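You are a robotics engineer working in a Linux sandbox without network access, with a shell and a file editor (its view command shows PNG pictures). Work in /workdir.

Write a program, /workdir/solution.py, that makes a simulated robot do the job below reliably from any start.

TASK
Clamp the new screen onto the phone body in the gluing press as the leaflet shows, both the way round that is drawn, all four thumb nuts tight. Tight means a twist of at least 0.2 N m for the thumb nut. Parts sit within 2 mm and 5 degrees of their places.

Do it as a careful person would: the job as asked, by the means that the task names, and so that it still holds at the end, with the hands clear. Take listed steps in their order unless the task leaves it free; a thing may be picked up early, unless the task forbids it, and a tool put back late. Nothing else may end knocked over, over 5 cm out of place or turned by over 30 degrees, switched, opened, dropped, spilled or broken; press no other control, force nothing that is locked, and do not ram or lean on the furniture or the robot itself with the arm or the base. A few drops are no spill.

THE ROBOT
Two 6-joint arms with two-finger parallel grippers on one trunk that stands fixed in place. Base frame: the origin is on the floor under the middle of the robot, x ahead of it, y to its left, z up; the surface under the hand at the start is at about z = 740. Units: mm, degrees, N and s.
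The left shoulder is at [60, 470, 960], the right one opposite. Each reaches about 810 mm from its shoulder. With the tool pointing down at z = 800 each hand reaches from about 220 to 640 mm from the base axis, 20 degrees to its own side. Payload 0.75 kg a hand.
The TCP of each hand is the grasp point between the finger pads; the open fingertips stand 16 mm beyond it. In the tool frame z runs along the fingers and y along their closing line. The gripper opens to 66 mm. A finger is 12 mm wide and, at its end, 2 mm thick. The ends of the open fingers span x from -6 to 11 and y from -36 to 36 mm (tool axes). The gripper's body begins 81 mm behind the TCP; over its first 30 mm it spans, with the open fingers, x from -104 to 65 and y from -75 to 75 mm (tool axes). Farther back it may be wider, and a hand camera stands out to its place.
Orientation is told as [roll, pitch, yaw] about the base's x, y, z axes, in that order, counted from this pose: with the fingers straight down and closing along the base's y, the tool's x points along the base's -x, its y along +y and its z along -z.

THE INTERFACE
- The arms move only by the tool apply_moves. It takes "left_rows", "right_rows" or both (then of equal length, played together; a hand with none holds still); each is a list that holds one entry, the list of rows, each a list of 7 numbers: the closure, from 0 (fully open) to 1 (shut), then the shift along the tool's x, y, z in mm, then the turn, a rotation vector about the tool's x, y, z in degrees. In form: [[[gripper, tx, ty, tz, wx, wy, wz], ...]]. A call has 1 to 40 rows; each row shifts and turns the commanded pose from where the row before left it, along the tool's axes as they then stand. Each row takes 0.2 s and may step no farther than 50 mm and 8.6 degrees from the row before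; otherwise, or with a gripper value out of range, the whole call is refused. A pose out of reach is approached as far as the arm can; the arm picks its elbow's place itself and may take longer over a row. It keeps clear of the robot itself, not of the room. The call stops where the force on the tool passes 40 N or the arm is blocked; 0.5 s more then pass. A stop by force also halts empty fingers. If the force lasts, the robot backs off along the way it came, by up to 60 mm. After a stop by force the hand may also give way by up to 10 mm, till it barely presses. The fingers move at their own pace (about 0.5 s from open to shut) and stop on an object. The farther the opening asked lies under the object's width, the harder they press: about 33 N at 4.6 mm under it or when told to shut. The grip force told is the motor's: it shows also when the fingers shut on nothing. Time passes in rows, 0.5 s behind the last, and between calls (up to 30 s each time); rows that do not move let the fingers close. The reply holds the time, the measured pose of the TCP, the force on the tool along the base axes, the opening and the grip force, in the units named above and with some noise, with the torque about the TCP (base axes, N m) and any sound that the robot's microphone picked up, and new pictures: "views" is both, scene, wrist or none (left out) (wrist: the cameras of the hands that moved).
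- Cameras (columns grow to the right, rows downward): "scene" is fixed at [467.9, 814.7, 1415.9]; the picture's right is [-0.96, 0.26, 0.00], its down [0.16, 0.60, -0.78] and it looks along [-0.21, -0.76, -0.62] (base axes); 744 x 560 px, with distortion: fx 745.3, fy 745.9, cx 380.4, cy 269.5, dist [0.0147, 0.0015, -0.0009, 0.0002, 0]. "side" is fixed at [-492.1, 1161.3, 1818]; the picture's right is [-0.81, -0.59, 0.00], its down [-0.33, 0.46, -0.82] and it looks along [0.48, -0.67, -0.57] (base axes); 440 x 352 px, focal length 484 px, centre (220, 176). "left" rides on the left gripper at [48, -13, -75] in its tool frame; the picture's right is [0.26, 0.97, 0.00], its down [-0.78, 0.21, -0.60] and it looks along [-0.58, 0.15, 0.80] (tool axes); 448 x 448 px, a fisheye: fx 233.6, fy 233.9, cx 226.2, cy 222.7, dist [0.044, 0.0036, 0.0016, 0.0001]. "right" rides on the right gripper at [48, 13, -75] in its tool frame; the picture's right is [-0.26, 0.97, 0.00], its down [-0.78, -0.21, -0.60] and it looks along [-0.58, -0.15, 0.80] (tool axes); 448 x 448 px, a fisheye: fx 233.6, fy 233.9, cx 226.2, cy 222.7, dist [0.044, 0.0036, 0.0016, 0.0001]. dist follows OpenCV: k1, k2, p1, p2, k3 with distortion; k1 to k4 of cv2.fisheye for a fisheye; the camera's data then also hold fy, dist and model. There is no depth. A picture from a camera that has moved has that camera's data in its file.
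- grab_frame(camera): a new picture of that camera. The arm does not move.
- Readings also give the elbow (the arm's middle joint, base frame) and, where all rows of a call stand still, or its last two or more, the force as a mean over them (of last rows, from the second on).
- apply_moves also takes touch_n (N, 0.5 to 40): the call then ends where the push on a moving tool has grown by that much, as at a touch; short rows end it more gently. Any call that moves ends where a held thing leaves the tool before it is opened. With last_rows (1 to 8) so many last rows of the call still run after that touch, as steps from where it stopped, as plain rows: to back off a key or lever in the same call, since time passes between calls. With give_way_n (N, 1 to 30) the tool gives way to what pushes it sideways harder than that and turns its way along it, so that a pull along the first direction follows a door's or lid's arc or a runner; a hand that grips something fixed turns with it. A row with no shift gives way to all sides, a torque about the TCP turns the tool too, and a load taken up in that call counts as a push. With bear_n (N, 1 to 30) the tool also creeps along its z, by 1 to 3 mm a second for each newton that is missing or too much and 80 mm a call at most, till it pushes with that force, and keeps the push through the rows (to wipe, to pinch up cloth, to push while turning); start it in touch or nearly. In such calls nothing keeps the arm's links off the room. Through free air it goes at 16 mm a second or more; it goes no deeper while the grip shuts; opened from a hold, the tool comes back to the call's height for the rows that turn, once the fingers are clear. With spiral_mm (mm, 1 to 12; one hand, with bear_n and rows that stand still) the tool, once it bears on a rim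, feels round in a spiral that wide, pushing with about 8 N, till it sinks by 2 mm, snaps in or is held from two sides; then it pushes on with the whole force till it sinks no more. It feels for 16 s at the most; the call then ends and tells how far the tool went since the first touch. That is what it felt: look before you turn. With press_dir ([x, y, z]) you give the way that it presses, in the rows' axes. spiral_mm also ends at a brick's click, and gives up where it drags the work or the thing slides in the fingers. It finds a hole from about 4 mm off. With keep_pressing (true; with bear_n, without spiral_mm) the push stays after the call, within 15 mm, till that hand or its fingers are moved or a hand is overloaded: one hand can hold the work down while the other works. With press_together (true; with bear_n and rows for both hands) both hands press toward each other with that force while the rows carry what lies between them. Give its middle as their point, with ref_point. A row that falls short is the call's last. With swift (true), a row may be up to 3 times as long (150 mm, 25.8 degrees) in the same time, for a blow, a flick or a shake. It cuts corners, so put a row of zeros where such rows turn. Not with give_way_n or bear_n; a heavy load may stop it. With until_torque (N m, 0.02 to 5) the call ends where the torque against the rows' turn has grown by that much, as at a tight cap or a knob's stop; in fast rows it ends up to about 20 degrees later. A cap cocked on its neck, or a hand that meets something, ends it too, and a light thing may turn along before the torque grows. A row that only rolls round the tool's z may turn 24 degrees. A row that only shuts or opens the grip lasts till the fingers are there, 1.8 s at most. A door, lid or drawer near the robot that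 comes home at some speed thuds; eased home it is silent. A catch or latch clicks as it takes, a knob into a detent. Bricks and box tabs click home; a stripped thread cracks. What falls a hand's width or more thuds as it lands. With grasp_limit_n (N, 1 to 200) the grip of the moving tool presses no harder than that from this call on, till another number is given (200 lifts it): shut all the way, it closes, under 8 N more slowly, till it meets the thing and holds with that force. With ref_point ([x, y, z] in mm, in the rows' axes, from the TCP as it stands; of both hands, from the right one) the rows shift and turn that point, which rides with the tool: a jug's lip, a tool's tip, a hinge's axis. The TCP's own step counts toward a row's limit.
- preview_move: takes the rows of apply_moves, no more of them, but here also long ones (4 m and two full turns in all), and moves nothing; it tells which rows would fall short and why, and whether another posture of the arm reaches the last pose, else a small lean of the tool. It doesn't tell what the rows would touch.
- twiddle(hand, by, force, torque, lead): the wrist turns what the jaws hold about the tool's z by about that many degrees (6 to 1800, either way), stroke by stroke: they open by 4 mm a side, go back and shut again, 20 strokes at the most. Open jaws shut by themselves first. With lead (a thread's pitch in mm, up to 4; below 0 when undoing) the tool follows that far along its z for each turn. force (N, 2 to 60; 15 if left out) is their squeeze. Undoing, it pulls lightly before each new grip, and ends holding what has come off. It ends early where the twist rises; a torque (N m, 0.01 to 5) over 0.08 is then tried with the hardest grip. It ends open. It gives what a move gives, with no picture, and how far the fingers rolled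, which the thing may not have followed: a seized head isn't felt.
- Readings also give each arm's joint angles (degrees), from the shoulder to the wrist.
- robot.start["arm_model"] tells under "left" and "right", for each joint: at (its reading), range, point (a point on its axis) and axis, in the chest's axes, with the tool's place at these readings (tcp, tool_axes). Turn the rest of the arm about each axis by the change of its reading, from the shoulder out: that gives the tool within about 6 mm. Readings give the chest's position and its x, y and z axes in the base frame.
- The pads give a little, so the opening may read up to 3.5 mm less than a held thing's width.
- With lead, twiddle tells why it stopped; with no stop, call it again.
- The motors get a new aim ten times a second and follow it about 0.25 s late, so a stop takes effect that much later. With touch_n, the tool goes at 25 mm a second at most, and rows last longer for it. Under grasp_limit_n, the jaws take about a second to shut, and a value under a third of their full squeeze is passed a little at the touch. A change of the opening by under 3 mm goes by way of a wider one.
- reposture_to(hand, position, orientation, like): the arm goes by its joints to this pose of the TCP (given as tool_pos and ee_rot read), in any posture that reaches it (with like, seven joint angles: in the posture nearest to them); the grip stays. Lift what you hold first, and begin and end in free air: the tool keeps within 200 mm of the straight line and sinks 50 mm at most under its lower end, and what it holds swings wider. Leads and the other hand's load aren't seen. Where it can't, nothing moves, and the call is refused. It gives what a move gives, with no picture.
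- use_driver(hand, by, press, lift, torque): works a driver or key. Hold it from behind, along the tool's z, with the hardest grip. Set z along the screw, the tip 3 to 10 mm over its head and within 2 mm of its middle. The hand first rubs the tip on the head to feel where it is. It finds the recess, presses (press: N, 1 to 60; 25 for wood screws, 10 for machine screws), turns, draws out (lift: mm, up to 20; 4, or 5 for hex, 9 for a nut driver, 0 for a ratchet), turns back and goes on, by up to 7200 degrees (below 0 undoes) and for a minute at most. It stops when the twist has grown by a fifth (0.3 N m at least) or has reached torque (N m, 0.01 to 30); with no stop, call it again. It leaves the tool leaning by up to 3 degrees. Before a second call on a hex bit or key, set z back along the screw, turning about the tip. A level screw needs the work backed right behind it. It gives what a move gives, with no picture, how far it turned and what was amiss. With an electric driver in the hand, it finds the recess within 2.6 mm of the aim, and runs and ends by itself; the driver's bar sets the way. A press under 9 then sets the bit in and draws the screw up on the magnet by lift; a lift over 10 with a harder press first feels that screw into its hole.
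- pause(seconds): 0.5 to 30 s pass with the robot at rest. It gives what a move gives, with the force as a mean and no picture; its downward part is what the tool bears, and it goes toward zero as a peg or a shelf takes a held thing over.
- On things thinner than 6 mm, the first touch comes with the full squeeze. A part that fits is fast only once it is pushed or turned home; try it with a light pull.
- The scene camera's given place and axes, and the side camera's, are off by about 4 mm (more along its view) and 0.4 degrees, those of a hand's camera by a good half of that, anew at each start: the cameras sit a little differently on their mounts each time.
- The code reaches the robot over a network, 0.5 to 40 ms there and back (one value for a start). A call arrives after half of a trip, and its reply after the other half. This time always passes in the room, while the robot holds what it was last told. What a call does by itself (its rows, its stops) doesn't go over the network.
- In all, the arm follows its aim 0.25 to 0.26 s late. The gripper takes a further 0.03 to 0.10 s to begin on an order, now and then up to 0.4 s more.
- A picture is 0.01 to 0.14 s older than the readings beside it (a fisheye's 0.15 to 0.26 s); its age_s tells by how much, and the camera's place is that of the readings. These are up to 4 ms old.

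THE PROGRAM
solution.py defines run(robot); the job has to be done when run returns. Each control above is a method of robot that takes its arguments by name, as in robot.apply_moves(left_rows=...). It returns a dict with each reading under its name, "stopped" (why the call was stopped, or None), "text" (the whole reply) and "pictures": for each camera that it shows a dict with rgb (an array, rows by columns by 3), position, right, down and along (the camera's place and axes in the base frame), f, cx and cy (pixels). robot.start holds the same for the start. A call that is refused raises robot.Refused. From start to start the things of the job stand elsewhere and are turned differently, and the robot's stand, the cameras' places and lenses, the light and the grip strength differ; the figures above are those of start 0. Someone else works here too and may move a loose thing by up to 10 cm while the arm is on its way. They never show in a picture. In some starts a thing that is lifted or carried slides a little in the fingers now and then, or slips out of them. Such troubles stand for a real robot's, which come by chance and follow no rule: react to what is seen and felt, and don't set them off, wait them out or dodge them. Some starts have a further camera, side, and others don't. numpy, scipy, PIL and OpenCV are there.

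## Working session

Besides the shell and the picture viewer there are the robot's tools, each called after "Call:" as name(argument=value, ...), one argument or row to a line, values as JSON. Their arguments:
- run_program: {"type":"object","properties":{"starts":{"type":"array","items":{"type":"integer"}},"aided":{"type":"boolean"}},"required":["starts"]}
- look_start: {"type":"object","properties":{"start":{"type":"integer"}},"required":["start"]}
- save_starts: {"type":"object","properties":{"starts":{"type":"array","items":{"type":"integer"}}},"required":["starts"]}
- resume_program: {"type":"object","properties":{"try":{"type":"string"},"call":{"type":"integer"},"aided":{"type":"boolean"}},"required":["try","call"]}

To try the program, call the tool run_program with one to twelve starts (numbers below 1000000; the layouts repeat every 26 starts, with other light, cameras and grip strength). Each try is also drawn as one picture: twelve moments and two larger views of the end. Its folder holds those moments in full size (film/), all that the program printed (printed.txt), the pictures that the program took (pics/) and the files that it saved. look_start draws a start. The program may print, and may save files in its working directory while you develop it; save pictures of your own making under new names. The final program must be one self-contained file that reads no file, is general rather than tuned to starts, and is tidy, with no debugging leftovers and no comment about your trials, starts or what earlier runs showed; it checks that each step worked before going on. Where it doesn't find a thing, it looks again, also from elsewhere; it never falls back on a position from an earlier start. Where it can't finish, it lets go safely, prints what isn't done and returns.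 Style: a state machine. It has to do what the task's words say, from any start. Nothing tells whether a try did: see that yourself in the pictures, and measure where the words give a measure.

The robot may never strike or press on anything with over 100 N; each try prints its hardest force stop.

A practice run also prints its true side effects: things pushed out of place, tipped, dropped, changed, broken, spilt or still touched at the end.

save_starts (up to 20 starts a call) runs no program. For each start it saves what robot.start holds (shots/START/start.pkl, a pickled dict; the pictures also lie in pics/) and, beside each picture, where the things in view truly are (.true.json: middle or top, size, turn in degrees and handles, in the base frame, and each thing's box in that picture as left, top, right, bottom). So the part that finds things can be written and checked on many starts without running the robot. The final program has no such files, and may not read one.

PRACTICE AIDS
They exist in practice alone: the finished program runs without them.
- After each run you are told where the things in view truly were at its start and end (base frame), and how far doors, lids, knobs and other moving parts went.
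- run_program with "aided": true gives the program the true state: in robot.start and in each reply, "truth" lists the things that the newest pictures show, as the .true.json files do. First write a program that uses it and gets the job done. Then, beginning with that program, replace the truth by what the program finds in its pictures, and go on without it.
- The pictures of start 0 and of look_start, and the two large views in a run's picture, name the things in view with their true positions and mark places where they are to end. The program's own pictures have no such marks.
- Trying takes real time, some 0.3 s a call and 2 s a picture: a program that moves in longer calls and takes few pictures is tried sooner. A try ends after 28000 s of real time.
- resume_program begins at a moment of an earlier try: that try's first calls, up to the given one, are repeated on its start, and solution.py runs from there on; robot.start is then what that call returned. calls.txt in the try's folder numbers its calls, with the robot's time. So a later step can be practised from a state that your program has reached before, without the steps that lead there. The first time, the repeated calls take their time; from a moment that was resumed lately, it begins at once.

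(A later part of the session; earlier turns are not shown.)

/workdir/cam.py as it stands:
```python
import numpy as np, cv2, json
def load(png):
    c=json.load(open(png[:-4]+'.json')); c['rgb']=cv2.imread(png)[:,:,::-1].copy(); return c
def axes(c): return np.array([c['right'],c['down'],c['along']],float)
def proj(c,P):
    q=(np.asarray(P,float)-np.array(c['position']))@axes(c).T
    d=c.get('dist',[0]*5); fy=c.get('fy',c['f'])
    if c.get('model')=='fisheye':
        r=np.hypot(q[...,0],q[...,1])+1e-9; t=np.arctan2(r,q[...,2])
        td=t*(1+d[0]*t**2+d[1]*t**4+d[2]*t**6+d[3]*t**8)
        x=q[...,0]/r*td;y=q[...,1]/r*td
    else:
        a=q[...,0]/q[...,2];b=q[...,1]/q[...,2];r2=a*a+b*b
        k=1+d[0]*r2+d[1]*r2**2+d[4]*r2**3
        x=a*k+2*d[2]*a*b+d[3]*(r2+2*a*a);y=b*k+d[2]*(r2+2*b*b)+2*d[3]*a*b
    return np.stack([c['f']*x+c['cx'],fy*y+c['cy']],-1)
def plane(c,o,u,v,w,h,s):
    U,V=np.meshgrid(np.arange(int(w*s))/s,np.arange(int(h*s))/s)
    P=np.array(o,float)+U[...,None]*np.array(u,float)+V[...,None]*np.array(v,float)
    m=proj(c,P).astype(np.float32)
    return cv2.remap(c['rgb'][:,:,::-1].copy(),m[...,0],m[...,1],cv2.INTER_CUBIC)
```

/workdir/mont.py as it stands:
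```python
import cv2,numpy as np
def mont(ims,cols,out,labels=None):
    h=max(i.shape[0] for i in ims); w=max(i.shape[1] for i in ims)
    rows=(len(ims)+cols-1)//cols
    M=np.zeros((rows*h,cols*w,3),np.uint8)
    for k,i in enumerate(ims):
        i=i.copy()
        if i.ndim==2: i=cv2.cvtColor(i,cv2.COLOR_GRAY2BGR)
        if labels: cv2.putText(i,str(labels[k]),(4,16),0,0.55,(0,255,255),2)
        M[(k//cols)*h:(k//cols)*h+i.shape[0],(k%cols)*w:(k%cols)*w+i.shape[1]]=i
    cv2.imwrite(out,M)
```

View /workdir/v/a.png

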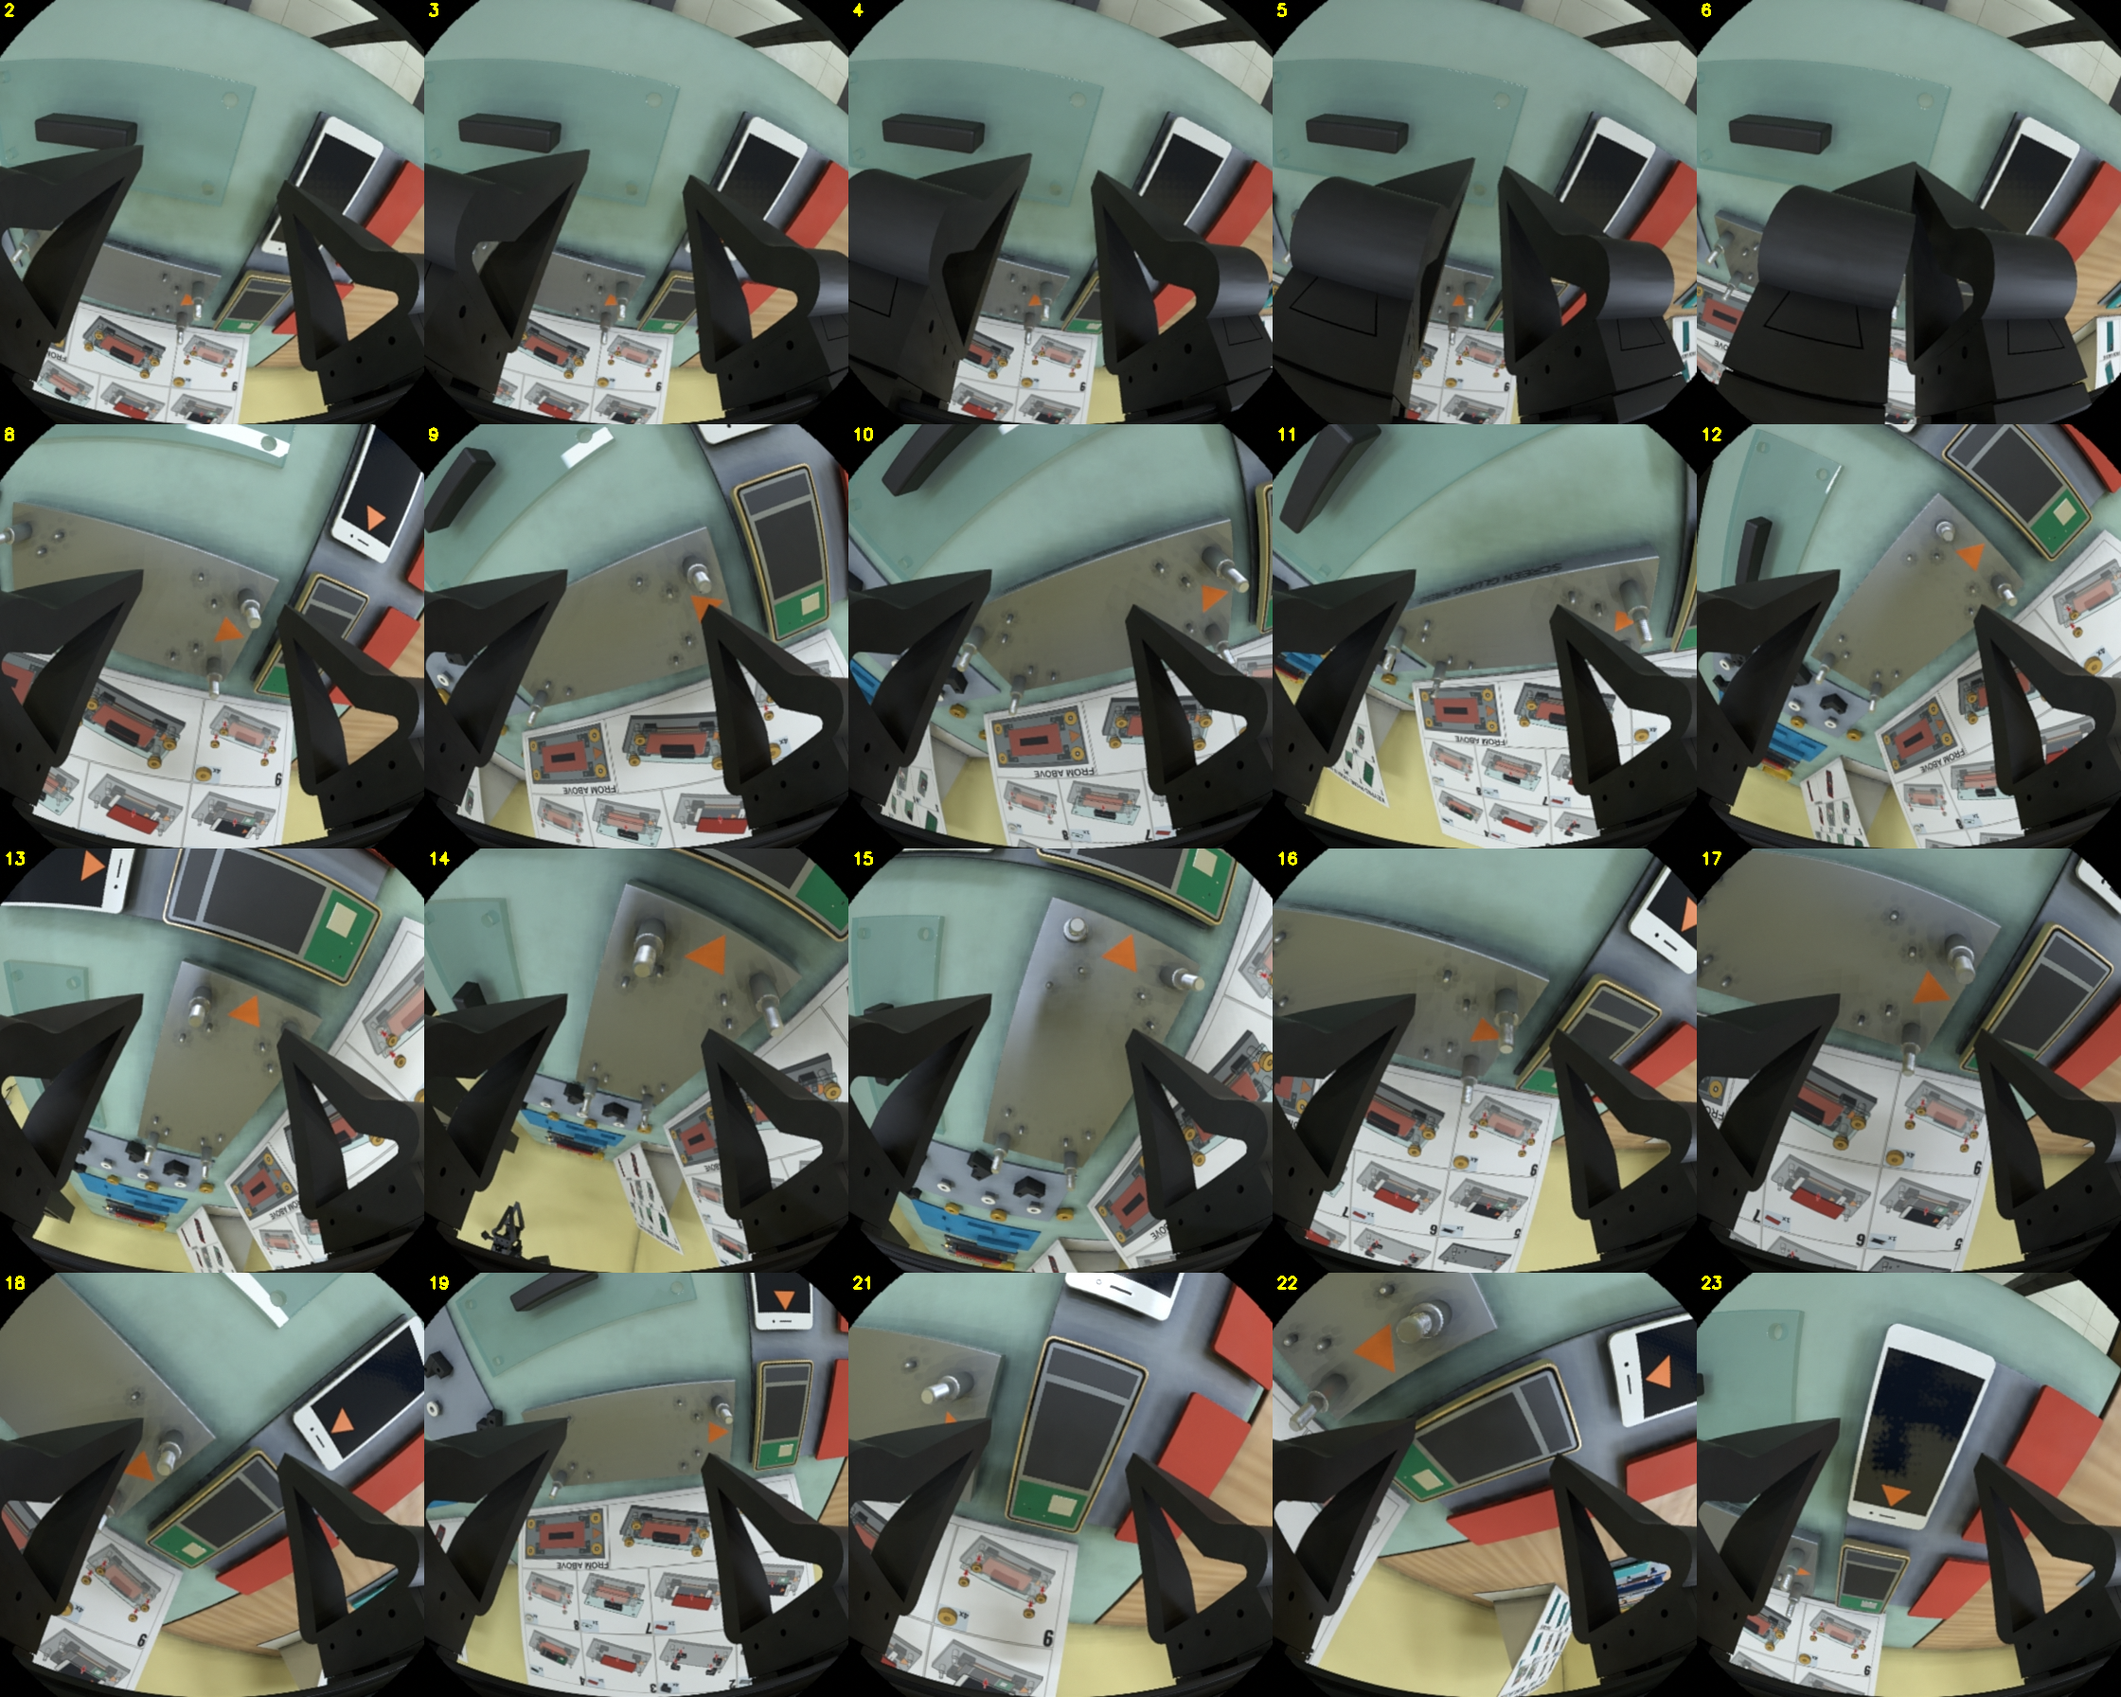

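View /workdir/v/b.png

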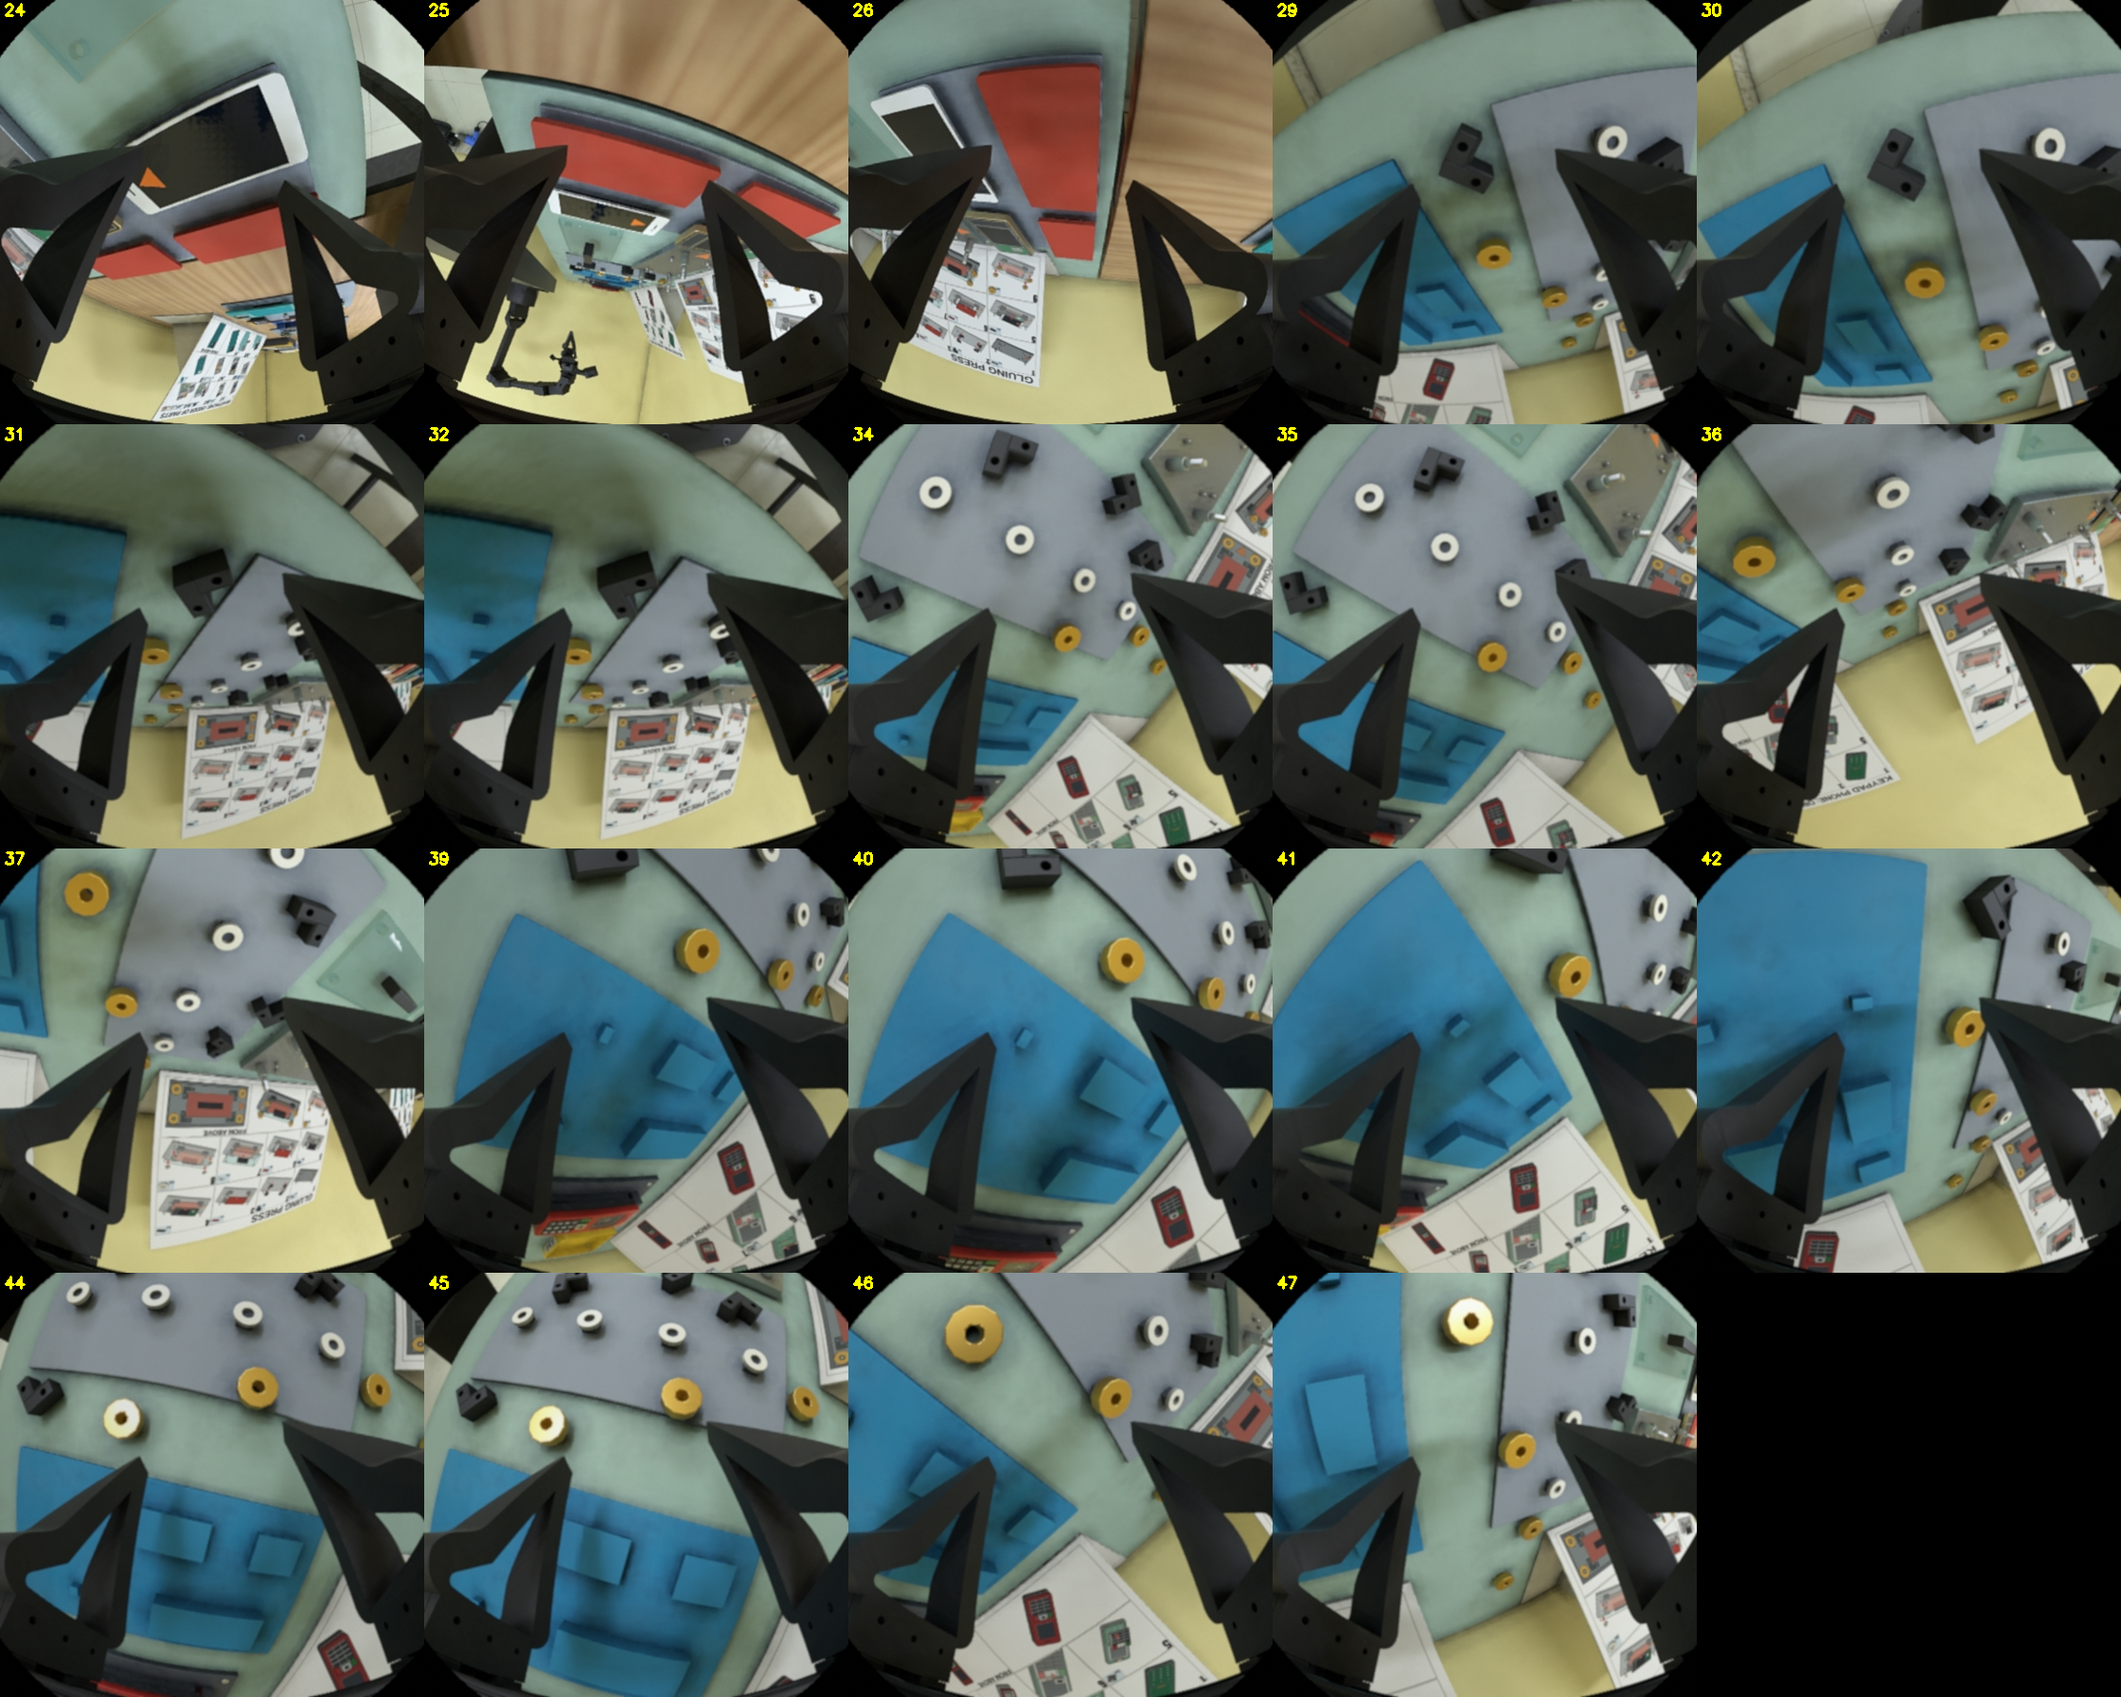

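```bash
cd /workdir; tail -21 runs/005_start13/moves.txt; python3 -c "
import pickle
L=pickle.load(open(f'runs/005_start13/log.pkl','rb'))
for i in (29,30,31): print([l for l in L[i]['text'].split('\n') if not l.startswith(('left','chest'))])
"; tail -21 runs/005_start0/moves.txt | cut -c1-90
```

```text
 cmd [300. 330. 980.] got [262.8, 385.4, 808.4] [-0.4, -23.4, -21.5] None [-1.1, 0.9, -4.1] 66.0 0.0 0.95
 cmd [ 270. -193.  828.] got [268.8, -196.0, 829.5] [0.0, 0.0, 0.2] None [-2.2, -2.5, 0.9] 66.0 0.1 1.98
small cmd [ 270. -193.  788.] got [272.9, -190.7, 794.1] [0.7, -0.5, 0.2] None [0.6, 0.9, 1.6] 66.0 0.1 4.29
small cmd [ 280. -193.  784.] got [280.1, -194.9, 787.1] [0.1, 14.6, 0.0] None [-2.2, -2.8, 1.5] 66.0 0.1 3.5
small cmd [ 260. -203.  784.] got [264.2, -202.2, 783.9] [0.3, -23.4, 43.0] None [1.8, 4.2, -1.7] 66.0 0.2 4.55
small cmd [ 270. -193.  786.] got [262.5, -202.8, 783.0] [-0.1, -22.9, 44.2] None [1.1, 1.2, -1.2] 66.0 0.1 2.79
 cmd [310. -68. 833.] got [344.4, -148.0, 875.4] [22.0, -3.6, -35.9] None [-0.1, -1.8, -1.7] 66.0 0.0 3.22
small cmd [310. -68. 793.] got [354.9, -135.1, 842.0] [22.4, -3.5, -36.0] None [-2.6, -3.5, 0.1] 66.0 0.0 3.45
small cmd [320. -68. 789.] got [364.3, -139.8, 839.8] [22.9, 10.2, -30.5] None [-2.5, -2.1, 0.4] 66.0 0.1 3.9
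small cmd [300. -78. 789.] got [348.6, -131.8, 839.6] [19.2, -42.9, -1.7] None [0.4, 0.9, 2.1] 66.0 0.1 3.97
small cmd [310. -68. 791.] got [356.7, -133.1, 841.8] [0.1, -23.0, 44.5] None [-2.7, -2.1, -0.3] 66.0 0.1 3.93
 cmd [ 349. -204.  827.] got [308.4, -266.2, 823.7] [22.6, -3.3, -36.3] None [2.6, 1.7, -3.1] 66.0 0.1 3.58
small cmd [ 349. -204.  787.] got [317.1, -258.8, 788.9] [22.6, -3.2, -36.5] None [-2.2, -2.3, 1.3] 66.0 0.1 3.38
small cmd [ 359. -204.  783.] got [326.4, -261.0, 785.9] [23.2, 10.4, -30.7] None [-2.5, -1.0, 0.9] 66.0 0.1 3.7
small cmd [ 339. -214.  783.] got [322.3, -258.8, 781.7] [24.7, -11.0, -20.0] None [3.2, 1.7, -2.2] 66.0 0.0 3.49
small cmd [ 349. -204.  785.] got [331.5, -262.0, 783.3] [27.2, -4.1, 21.8] None [-2.9, -0.4, 1.7] 66.0 0.0 3.82
 cmd [ 347. -112.  835.] got [412.2, -235.9, 840.9] [9.5, 25.5, -54.6] None [-3.8, -1.2, 0.8] 66.0 0.0 3.0
small cmd [ 347. -112.  795.] got [409.1, -219.4, 807.1] [9.2, 25.5, -54.9] None [-2.4, -0.2, 1.8] 66.0 0.0 4.2
small cmd [ 357. -112.  791.] got [413.9, -224.2, 798.2] [11.3, 40.4, -51.6] None [-3.2, -0.2, 0.8] 66.0 0.0 3.5
small cmd [ 337. -122.  791.] got [398.1, -214.6, 799.4] [24.3, -10.8, -20.0] None [3.5, 1.9, -2.5] 66.0 0.1 4.48
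small cmd [ 347. -112.  793.] got [407.7, -217.7, 804.6] [26.8, -3.8, 21.7] None [-4.6, -1.5, 0.6] 66.0 0.0 3.79
['clock: 60.8', 'right_tool_pos: [272.9, -190.7, 794.1]', 'right_ee_rot: [0.7, -0.5, 0.2]', 'right_contact_force: [0.6, 0.9, 1.6]', 'right_mean force: [0.53, 0.44, 1.42]', 'right_moment: [-0.05, 0.04, -0.01]', 'right_opening: 66.0', 'right_gripper_force: 0.1', 'right_joint angles: [52.6, 19.3, 0.0, 120.7, 0.1, 39.1, 52.4]', 'right_elbow: [154.6, -345.3, 1222.9]', "right joints allow a turn about the tool's z of: [120.0, -220.0]"]
['clock: 62.4', 'right_tool_pos: [280.1, -194.9, 787.1]', 'right_ee_rot: [0.1, 14.6, 0.0]', 'right_contact_force: [-2.2, -2.8, 1.5]', 'right_mean force: [-2.26, -2.39, 1.1]', 'right_moment: [0.03, -0.08, 0.01]', 'right_opening: 66.0', 'right_gripper_force: 0.1', 'right_joint angles: [45.4, 26.0, 0.0, 112.0, 13.2, 53.0, 36.4]', 'right_elbow: [189.0, -336.3, 1202.8]', "right joints allow a turn about the tool's z of: [140.0, -210.0]"]
['clock: 65.2', 'right_tool_pos: [264.2, -202.2, 783.9]', 'right_ee_rot: [0.3, -23.4, 43.0]', 'right_contact_force: [1.8, 4.2, -1.7]', 'right_mean force: [2.24, 2.75, -2.16]', 'right_moment: [-0.05, 0.0, -0.05]', 'right_opening: 66.0', 'right_gripper_force: 0.2', 'right_joint angles: [55.4, 13.7, 0.0, 140.6, -59.3, 5.4, 70.6]', 'right_elbow: [136.1, -364.5, 1237.4]', "right joints allow a turn about the tool's z of: [90.0, -20.0]"]
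 cmd [300. 330. 980.] got [352.9, 297.1, 966.8] [4.9, 3.4, 61.7] None [-0.5, -0.5, -2.3] 6
 cmd [ 273. -104.  833.] got [273.9, -107.3, 834.8] [-0.3, 0.0, -0.2] None [-1.5, -3.1, 1.
small cmd [ 273. -104.  793.] got [276.2, -102.8, 796.2] [0.3, -0.4, -0.2] None [0.4, 0.2,
small cmd [ 283. -104.  789.] got [284.6, -104.5, 789.9] [0.0, 14.5, -0.2] None [-1.9, -2.
small cmd [ 263. -114.  789.] got [266.9, -116.0, 784.6] [-0.9, -24.5, 44.9] None [2.3, 3.
small cmd [ 273. -104.  791.] got [272.9, -103.8, 793.8] [-0.5, -0.3, 80.1] None [-1.4, -2
 cmd [370. -69. 832.] got [370.3, -68.8, 834.7] [0.2, -0.5, 0.1] None [-3.9, -3.8, 1.2] 66
small cmd [370. -69. 792.] got [371.0, -67.4, 798.3] [0.4, -0.7, 0.1] None [0.2, -0.1, 2.0
small cmd [380. -69. 788.] got [380.7, -70.5, 791.8] [-0.1, 14.5, -0.1] None [-3.8, -4.0, 
small cmd [360. -79. 788.] got [360.3, -83.3, 780.6] [-0.4, -24.0, 44.6] None [3.3, 3.1, -
small cmd [370. -69. 790.] got [370.8, -70.3, 792.2] [-0.4, -0.1, 80.0] None [-2.3, -3.2, 
 cmd [ 432. -209.  832.] got [434.2, -209.6, 825.1] [-0.5, 0.4, 0.1] None [3.9, 2.6, -2.0]
small cmd [ 432. -209.  792.] got [435.3, -208.5, 796.8] [0.2, -0.6, 0.1] None [-0.5, 0.5,
small cmd [ 442. -209.  788.] got [442.5, -209.2, 790.1] [0.3, 14.4, 0.0] None [-2.9, -2.2
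small cmd [ 422. -219.  788.] got [419.4, -216.4, 783.2] [0.2, -24.5, 45.0] None [2.3, 1.6
small cmd [ 432. -209.  790.] got [431.5, -209.9, 793.1] [-0.2, -0.3, 79.7] None [-2.6, -2
 cmd [ 347. -162.  835.] got [347.5, -162.0, 828.8] [-0.4, 0.2, 0.1] None [3.1, 2.5, -2.5]
small cmd [ 347. -162.  795.] got [348.3, -161.0, 801.0] [0.4, -0.5, 0.2] None [0.1, 1.0, 
small cmd [ 357. -162.  791.] got [356.8, -162.3, 794.5] [0.0, 14.6, 0.0] None [-3.1, -1.6
small cmd [ 337. -172.  791.] got [337.1, -172.9, 788.0] [-0.3, -24.5, 44.7] None [2.0, 2.
small cmd [ 347. -162.  793.] got [347.2, -162.9, 796.1] [-0.3, -0.2, 79.9] None [-1.5, -2
```

```bash
cd /workdir; cat > z.py <<'E'
import pickle,cv2,numpy as np
from mont import *
def crop(L,i,x,y,r=60,s=5,gam=1):
    im=list(L[i]['pictures'].values())[0]['rgb'][:,:,::-1]
    im=cv2.copyMakeBorder(im,r,r,r,r,0)[y:y+2*r,x:x+2*r]
    im=(255*(im/255.)**gam).astype(np.uint8)
    return cv2.resize(im,None,fx=s,fy=s,interpolation=cv2.INTER_CUBIC)
E
python3 -c "
from z import *
L=pickle.load(open(f'runs/005_start13/log.pkl','rb'))
ims=[crop(L,14,240,110,45,6),crop(L,14,340,160,45,6),crop(L,22,150,55,45,6),crop(L,11,350,190,45,6),
crop(L,29,205,165,45,6,.5),crop(L,30,210,170,45,6,.5),crop(L,31,212,165,45,6,.5),crop(L,46,135,65,45,6),crop(L,39,290,108,45,6),crop(L,29,358,150,45,6),crop(L,31,262,250,45,6),crop(L,2,240,105,45,6)]
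mont(ims,4,'v/a.png')
"
```

```text
(no output)
```

View /workdir/v/a.png

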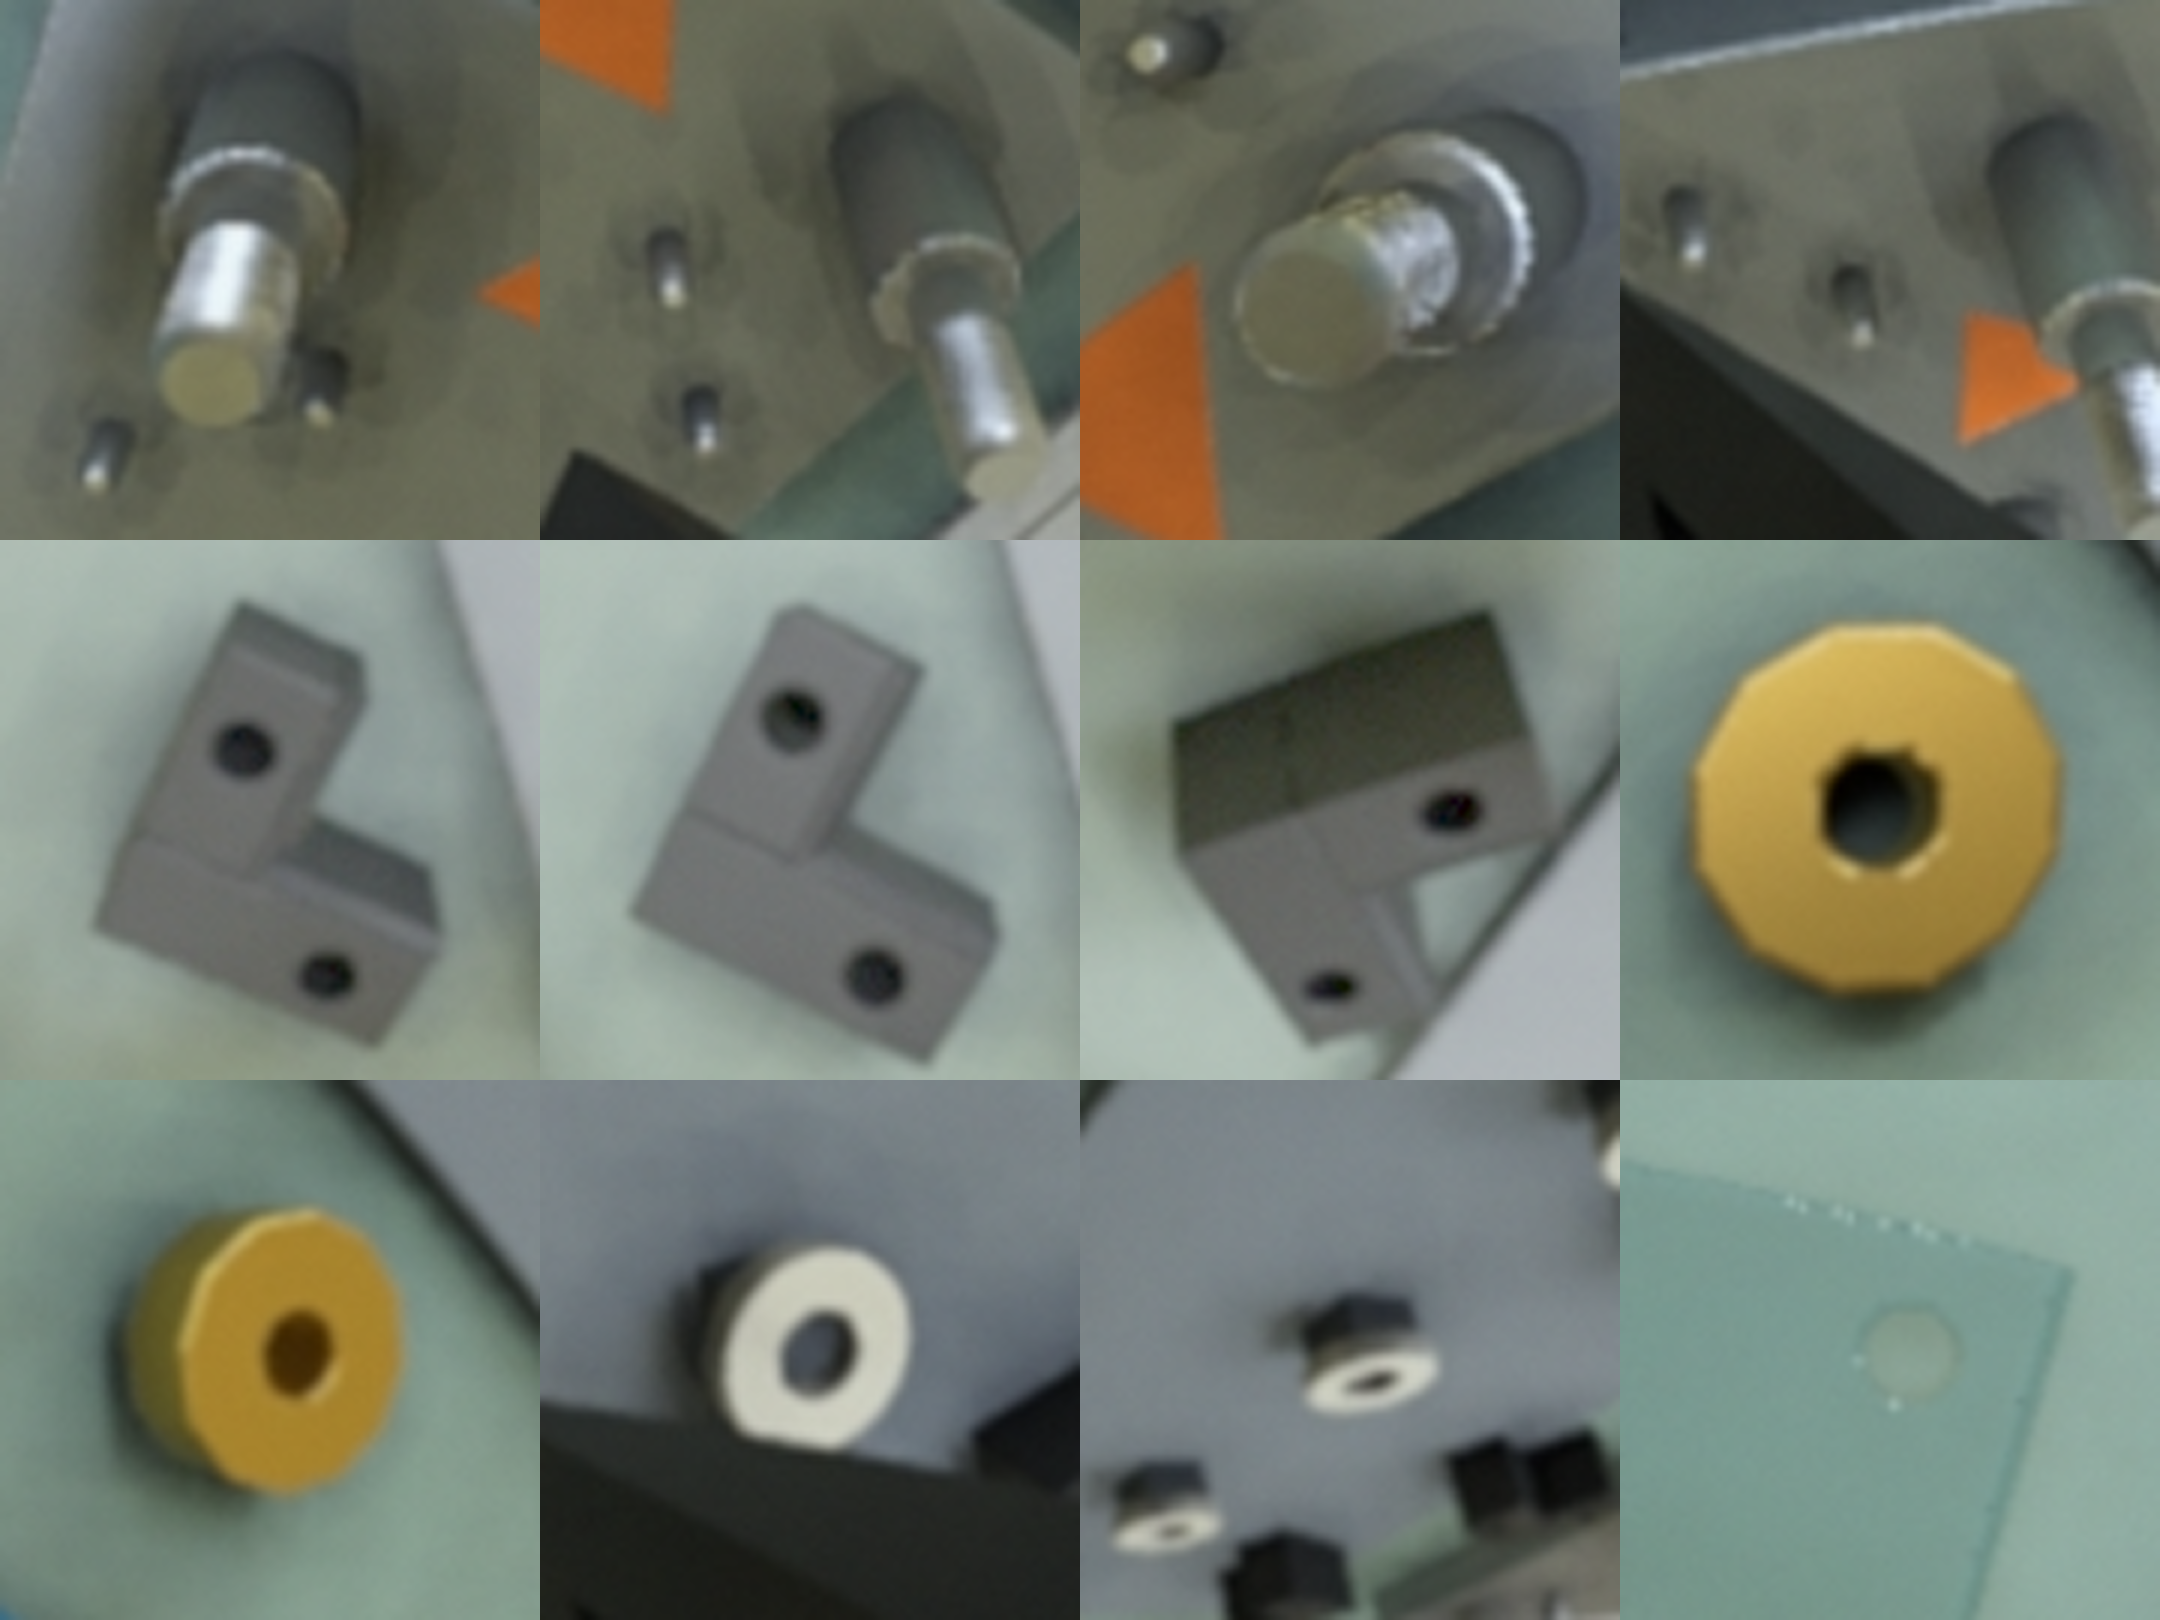

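```bash
cd /workdir; cat > t3.py <<'E'
from cam import *
from mont import *
import pickle
L=pickle.load(open(f'runs/005_start13/log.pkl','rb'))
tr=L[8]['truth'];B=[t for t in tr if t['name']=='press base'][0]
a=np.radians(B['yaw']);u=np.array([np.cos(a),np.sin(a),0]);v=np.array([np.sin(a),-np.cos(a),0])
ims=[]
for i in (8,9,12,15,17,19):
    c=L[i]['pictures']['left']
    o=np.array(B['centre'],float);o[2]=752
    im=plane(c,o-u*130-v*75,u,v,260,150,3.5)
    cv2.rectangle(im,(70,70),(840,455),(0,0,255),1)
    ims.append(im)
mont(ims,2,'v/a.png')
E
python3 t3.py
```

```text
(no output)
```

View /workdir/v/a.png

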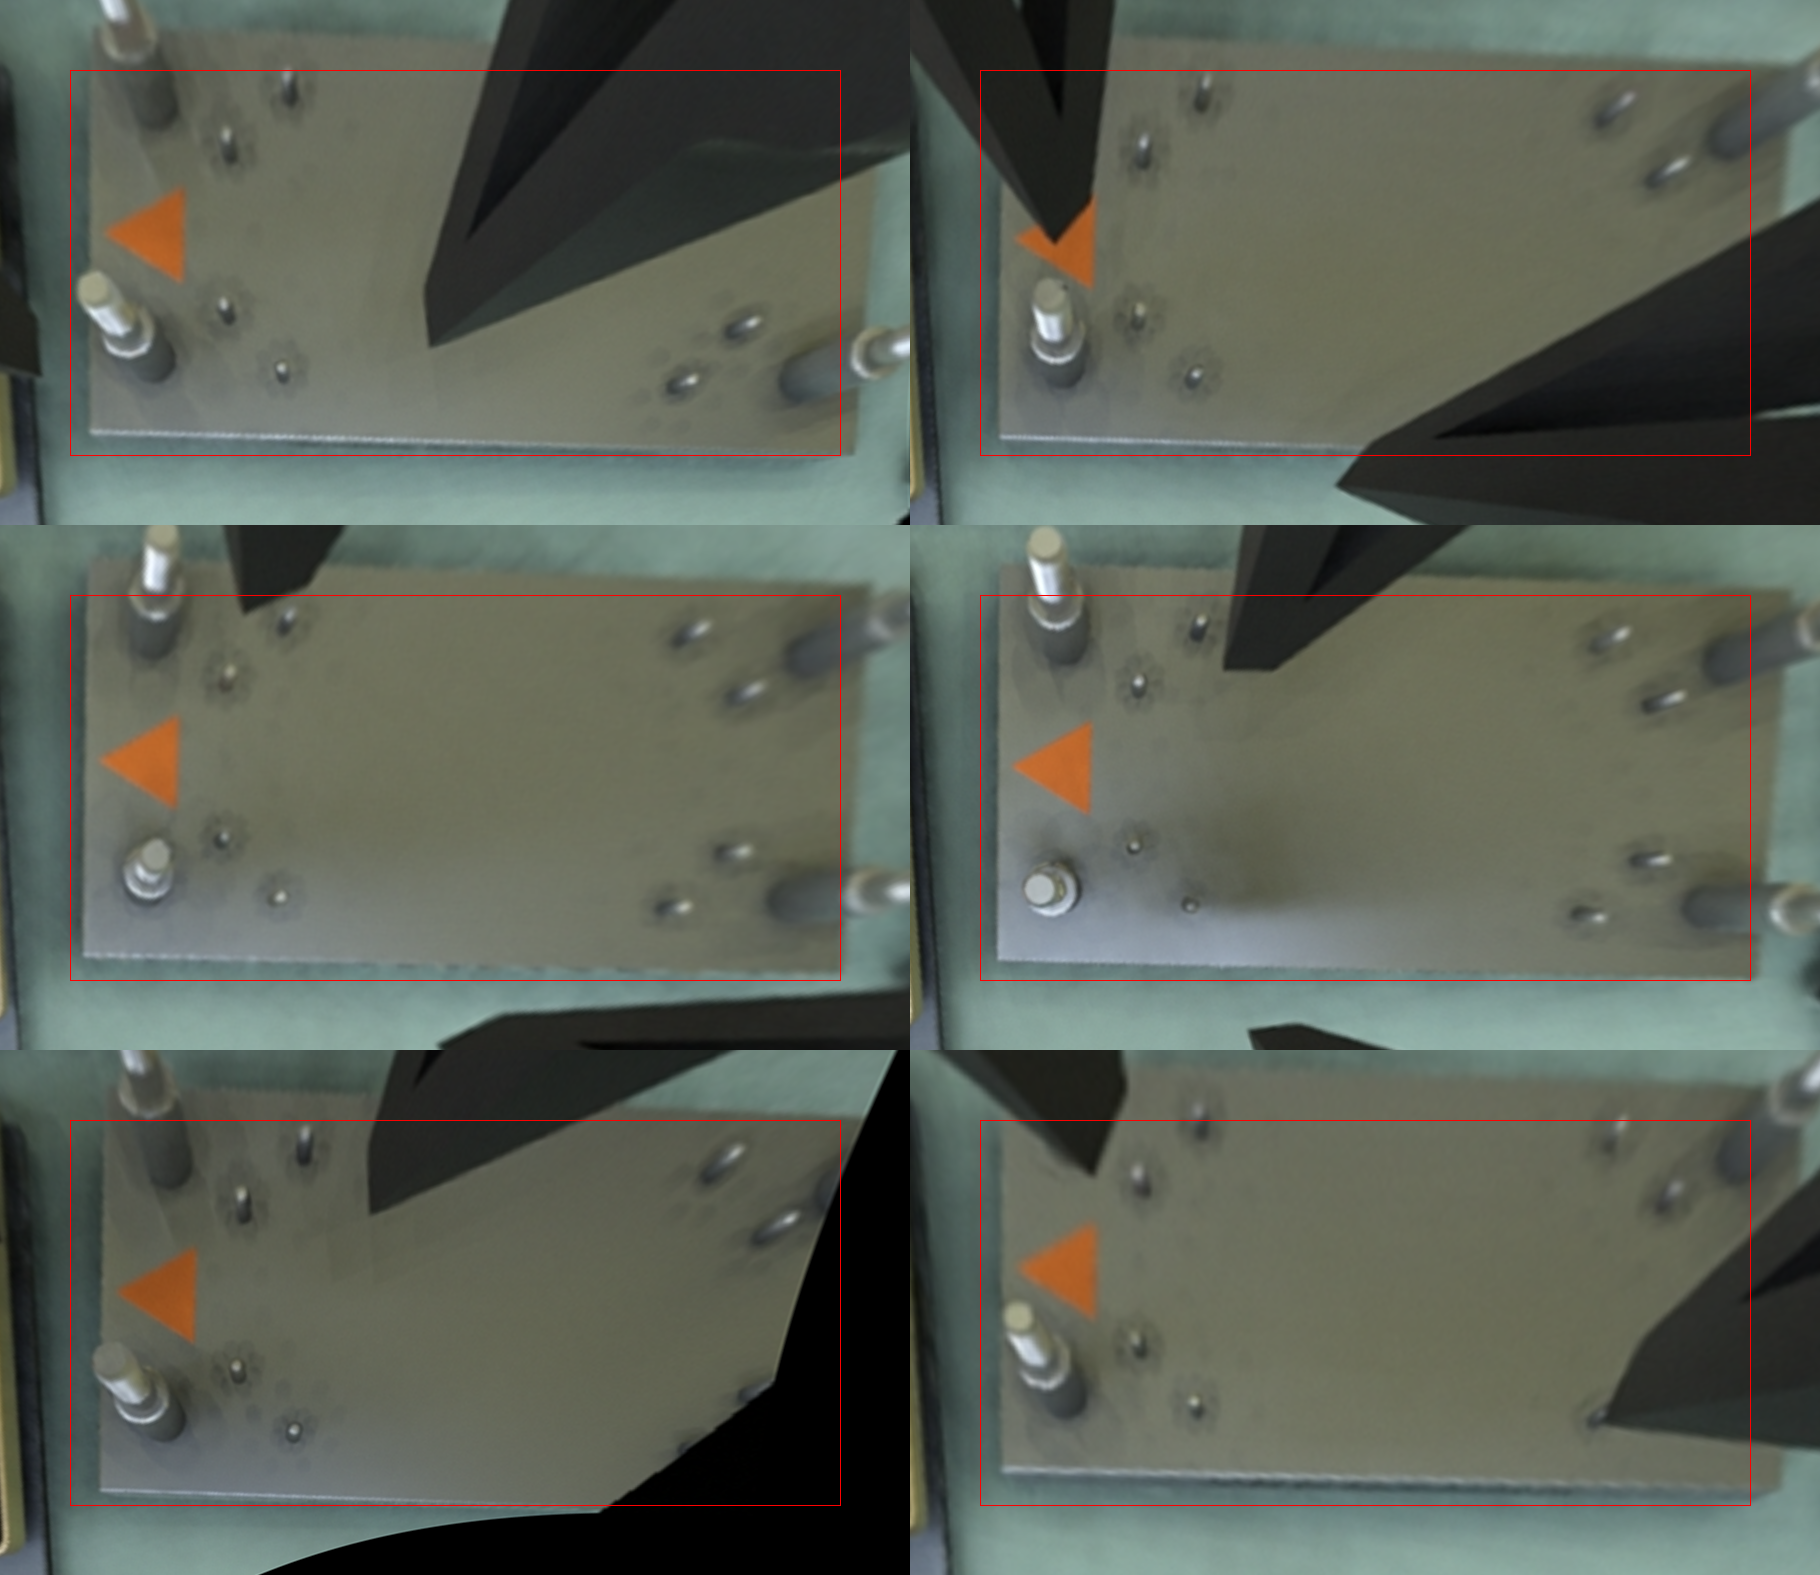

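```bash
cd /workdir; python3 -c "
from z import *
L=pickle.load(open(f'runs/005_start13/log.pkl','rb'))
ims=[]
for i in (2,3,4,5,6,42):
    h=list(L[i]['pictures'])[0]
    im=L[i]['pictures'][h]['rgb'][:,:,::-1]
    im=(255*(im/255.)**.5).astype(np.uint8)
    im=cv2.resize(im,None,fx=1.5,fy=1.5,interpolation=cv2.INTER_CUBIC)
    for k in range(0,448,50):
        cv2.line(im,(int(k*1.5),0),(int(k*1.5),8),(0,0,255));cv2.line(im,(0,int(k*1.5)),(8,int(k*1.5)),(0,0,255))
    ims.append(im);print(L[i][h+'_opening'],L[i]['cmd'][3])
mont(ims,3,'v/a.png')
"
```

```text
66.2 0
45.8 0.3
30.1 0.55
13.0 0.8
0.0 1
66.0 0
```

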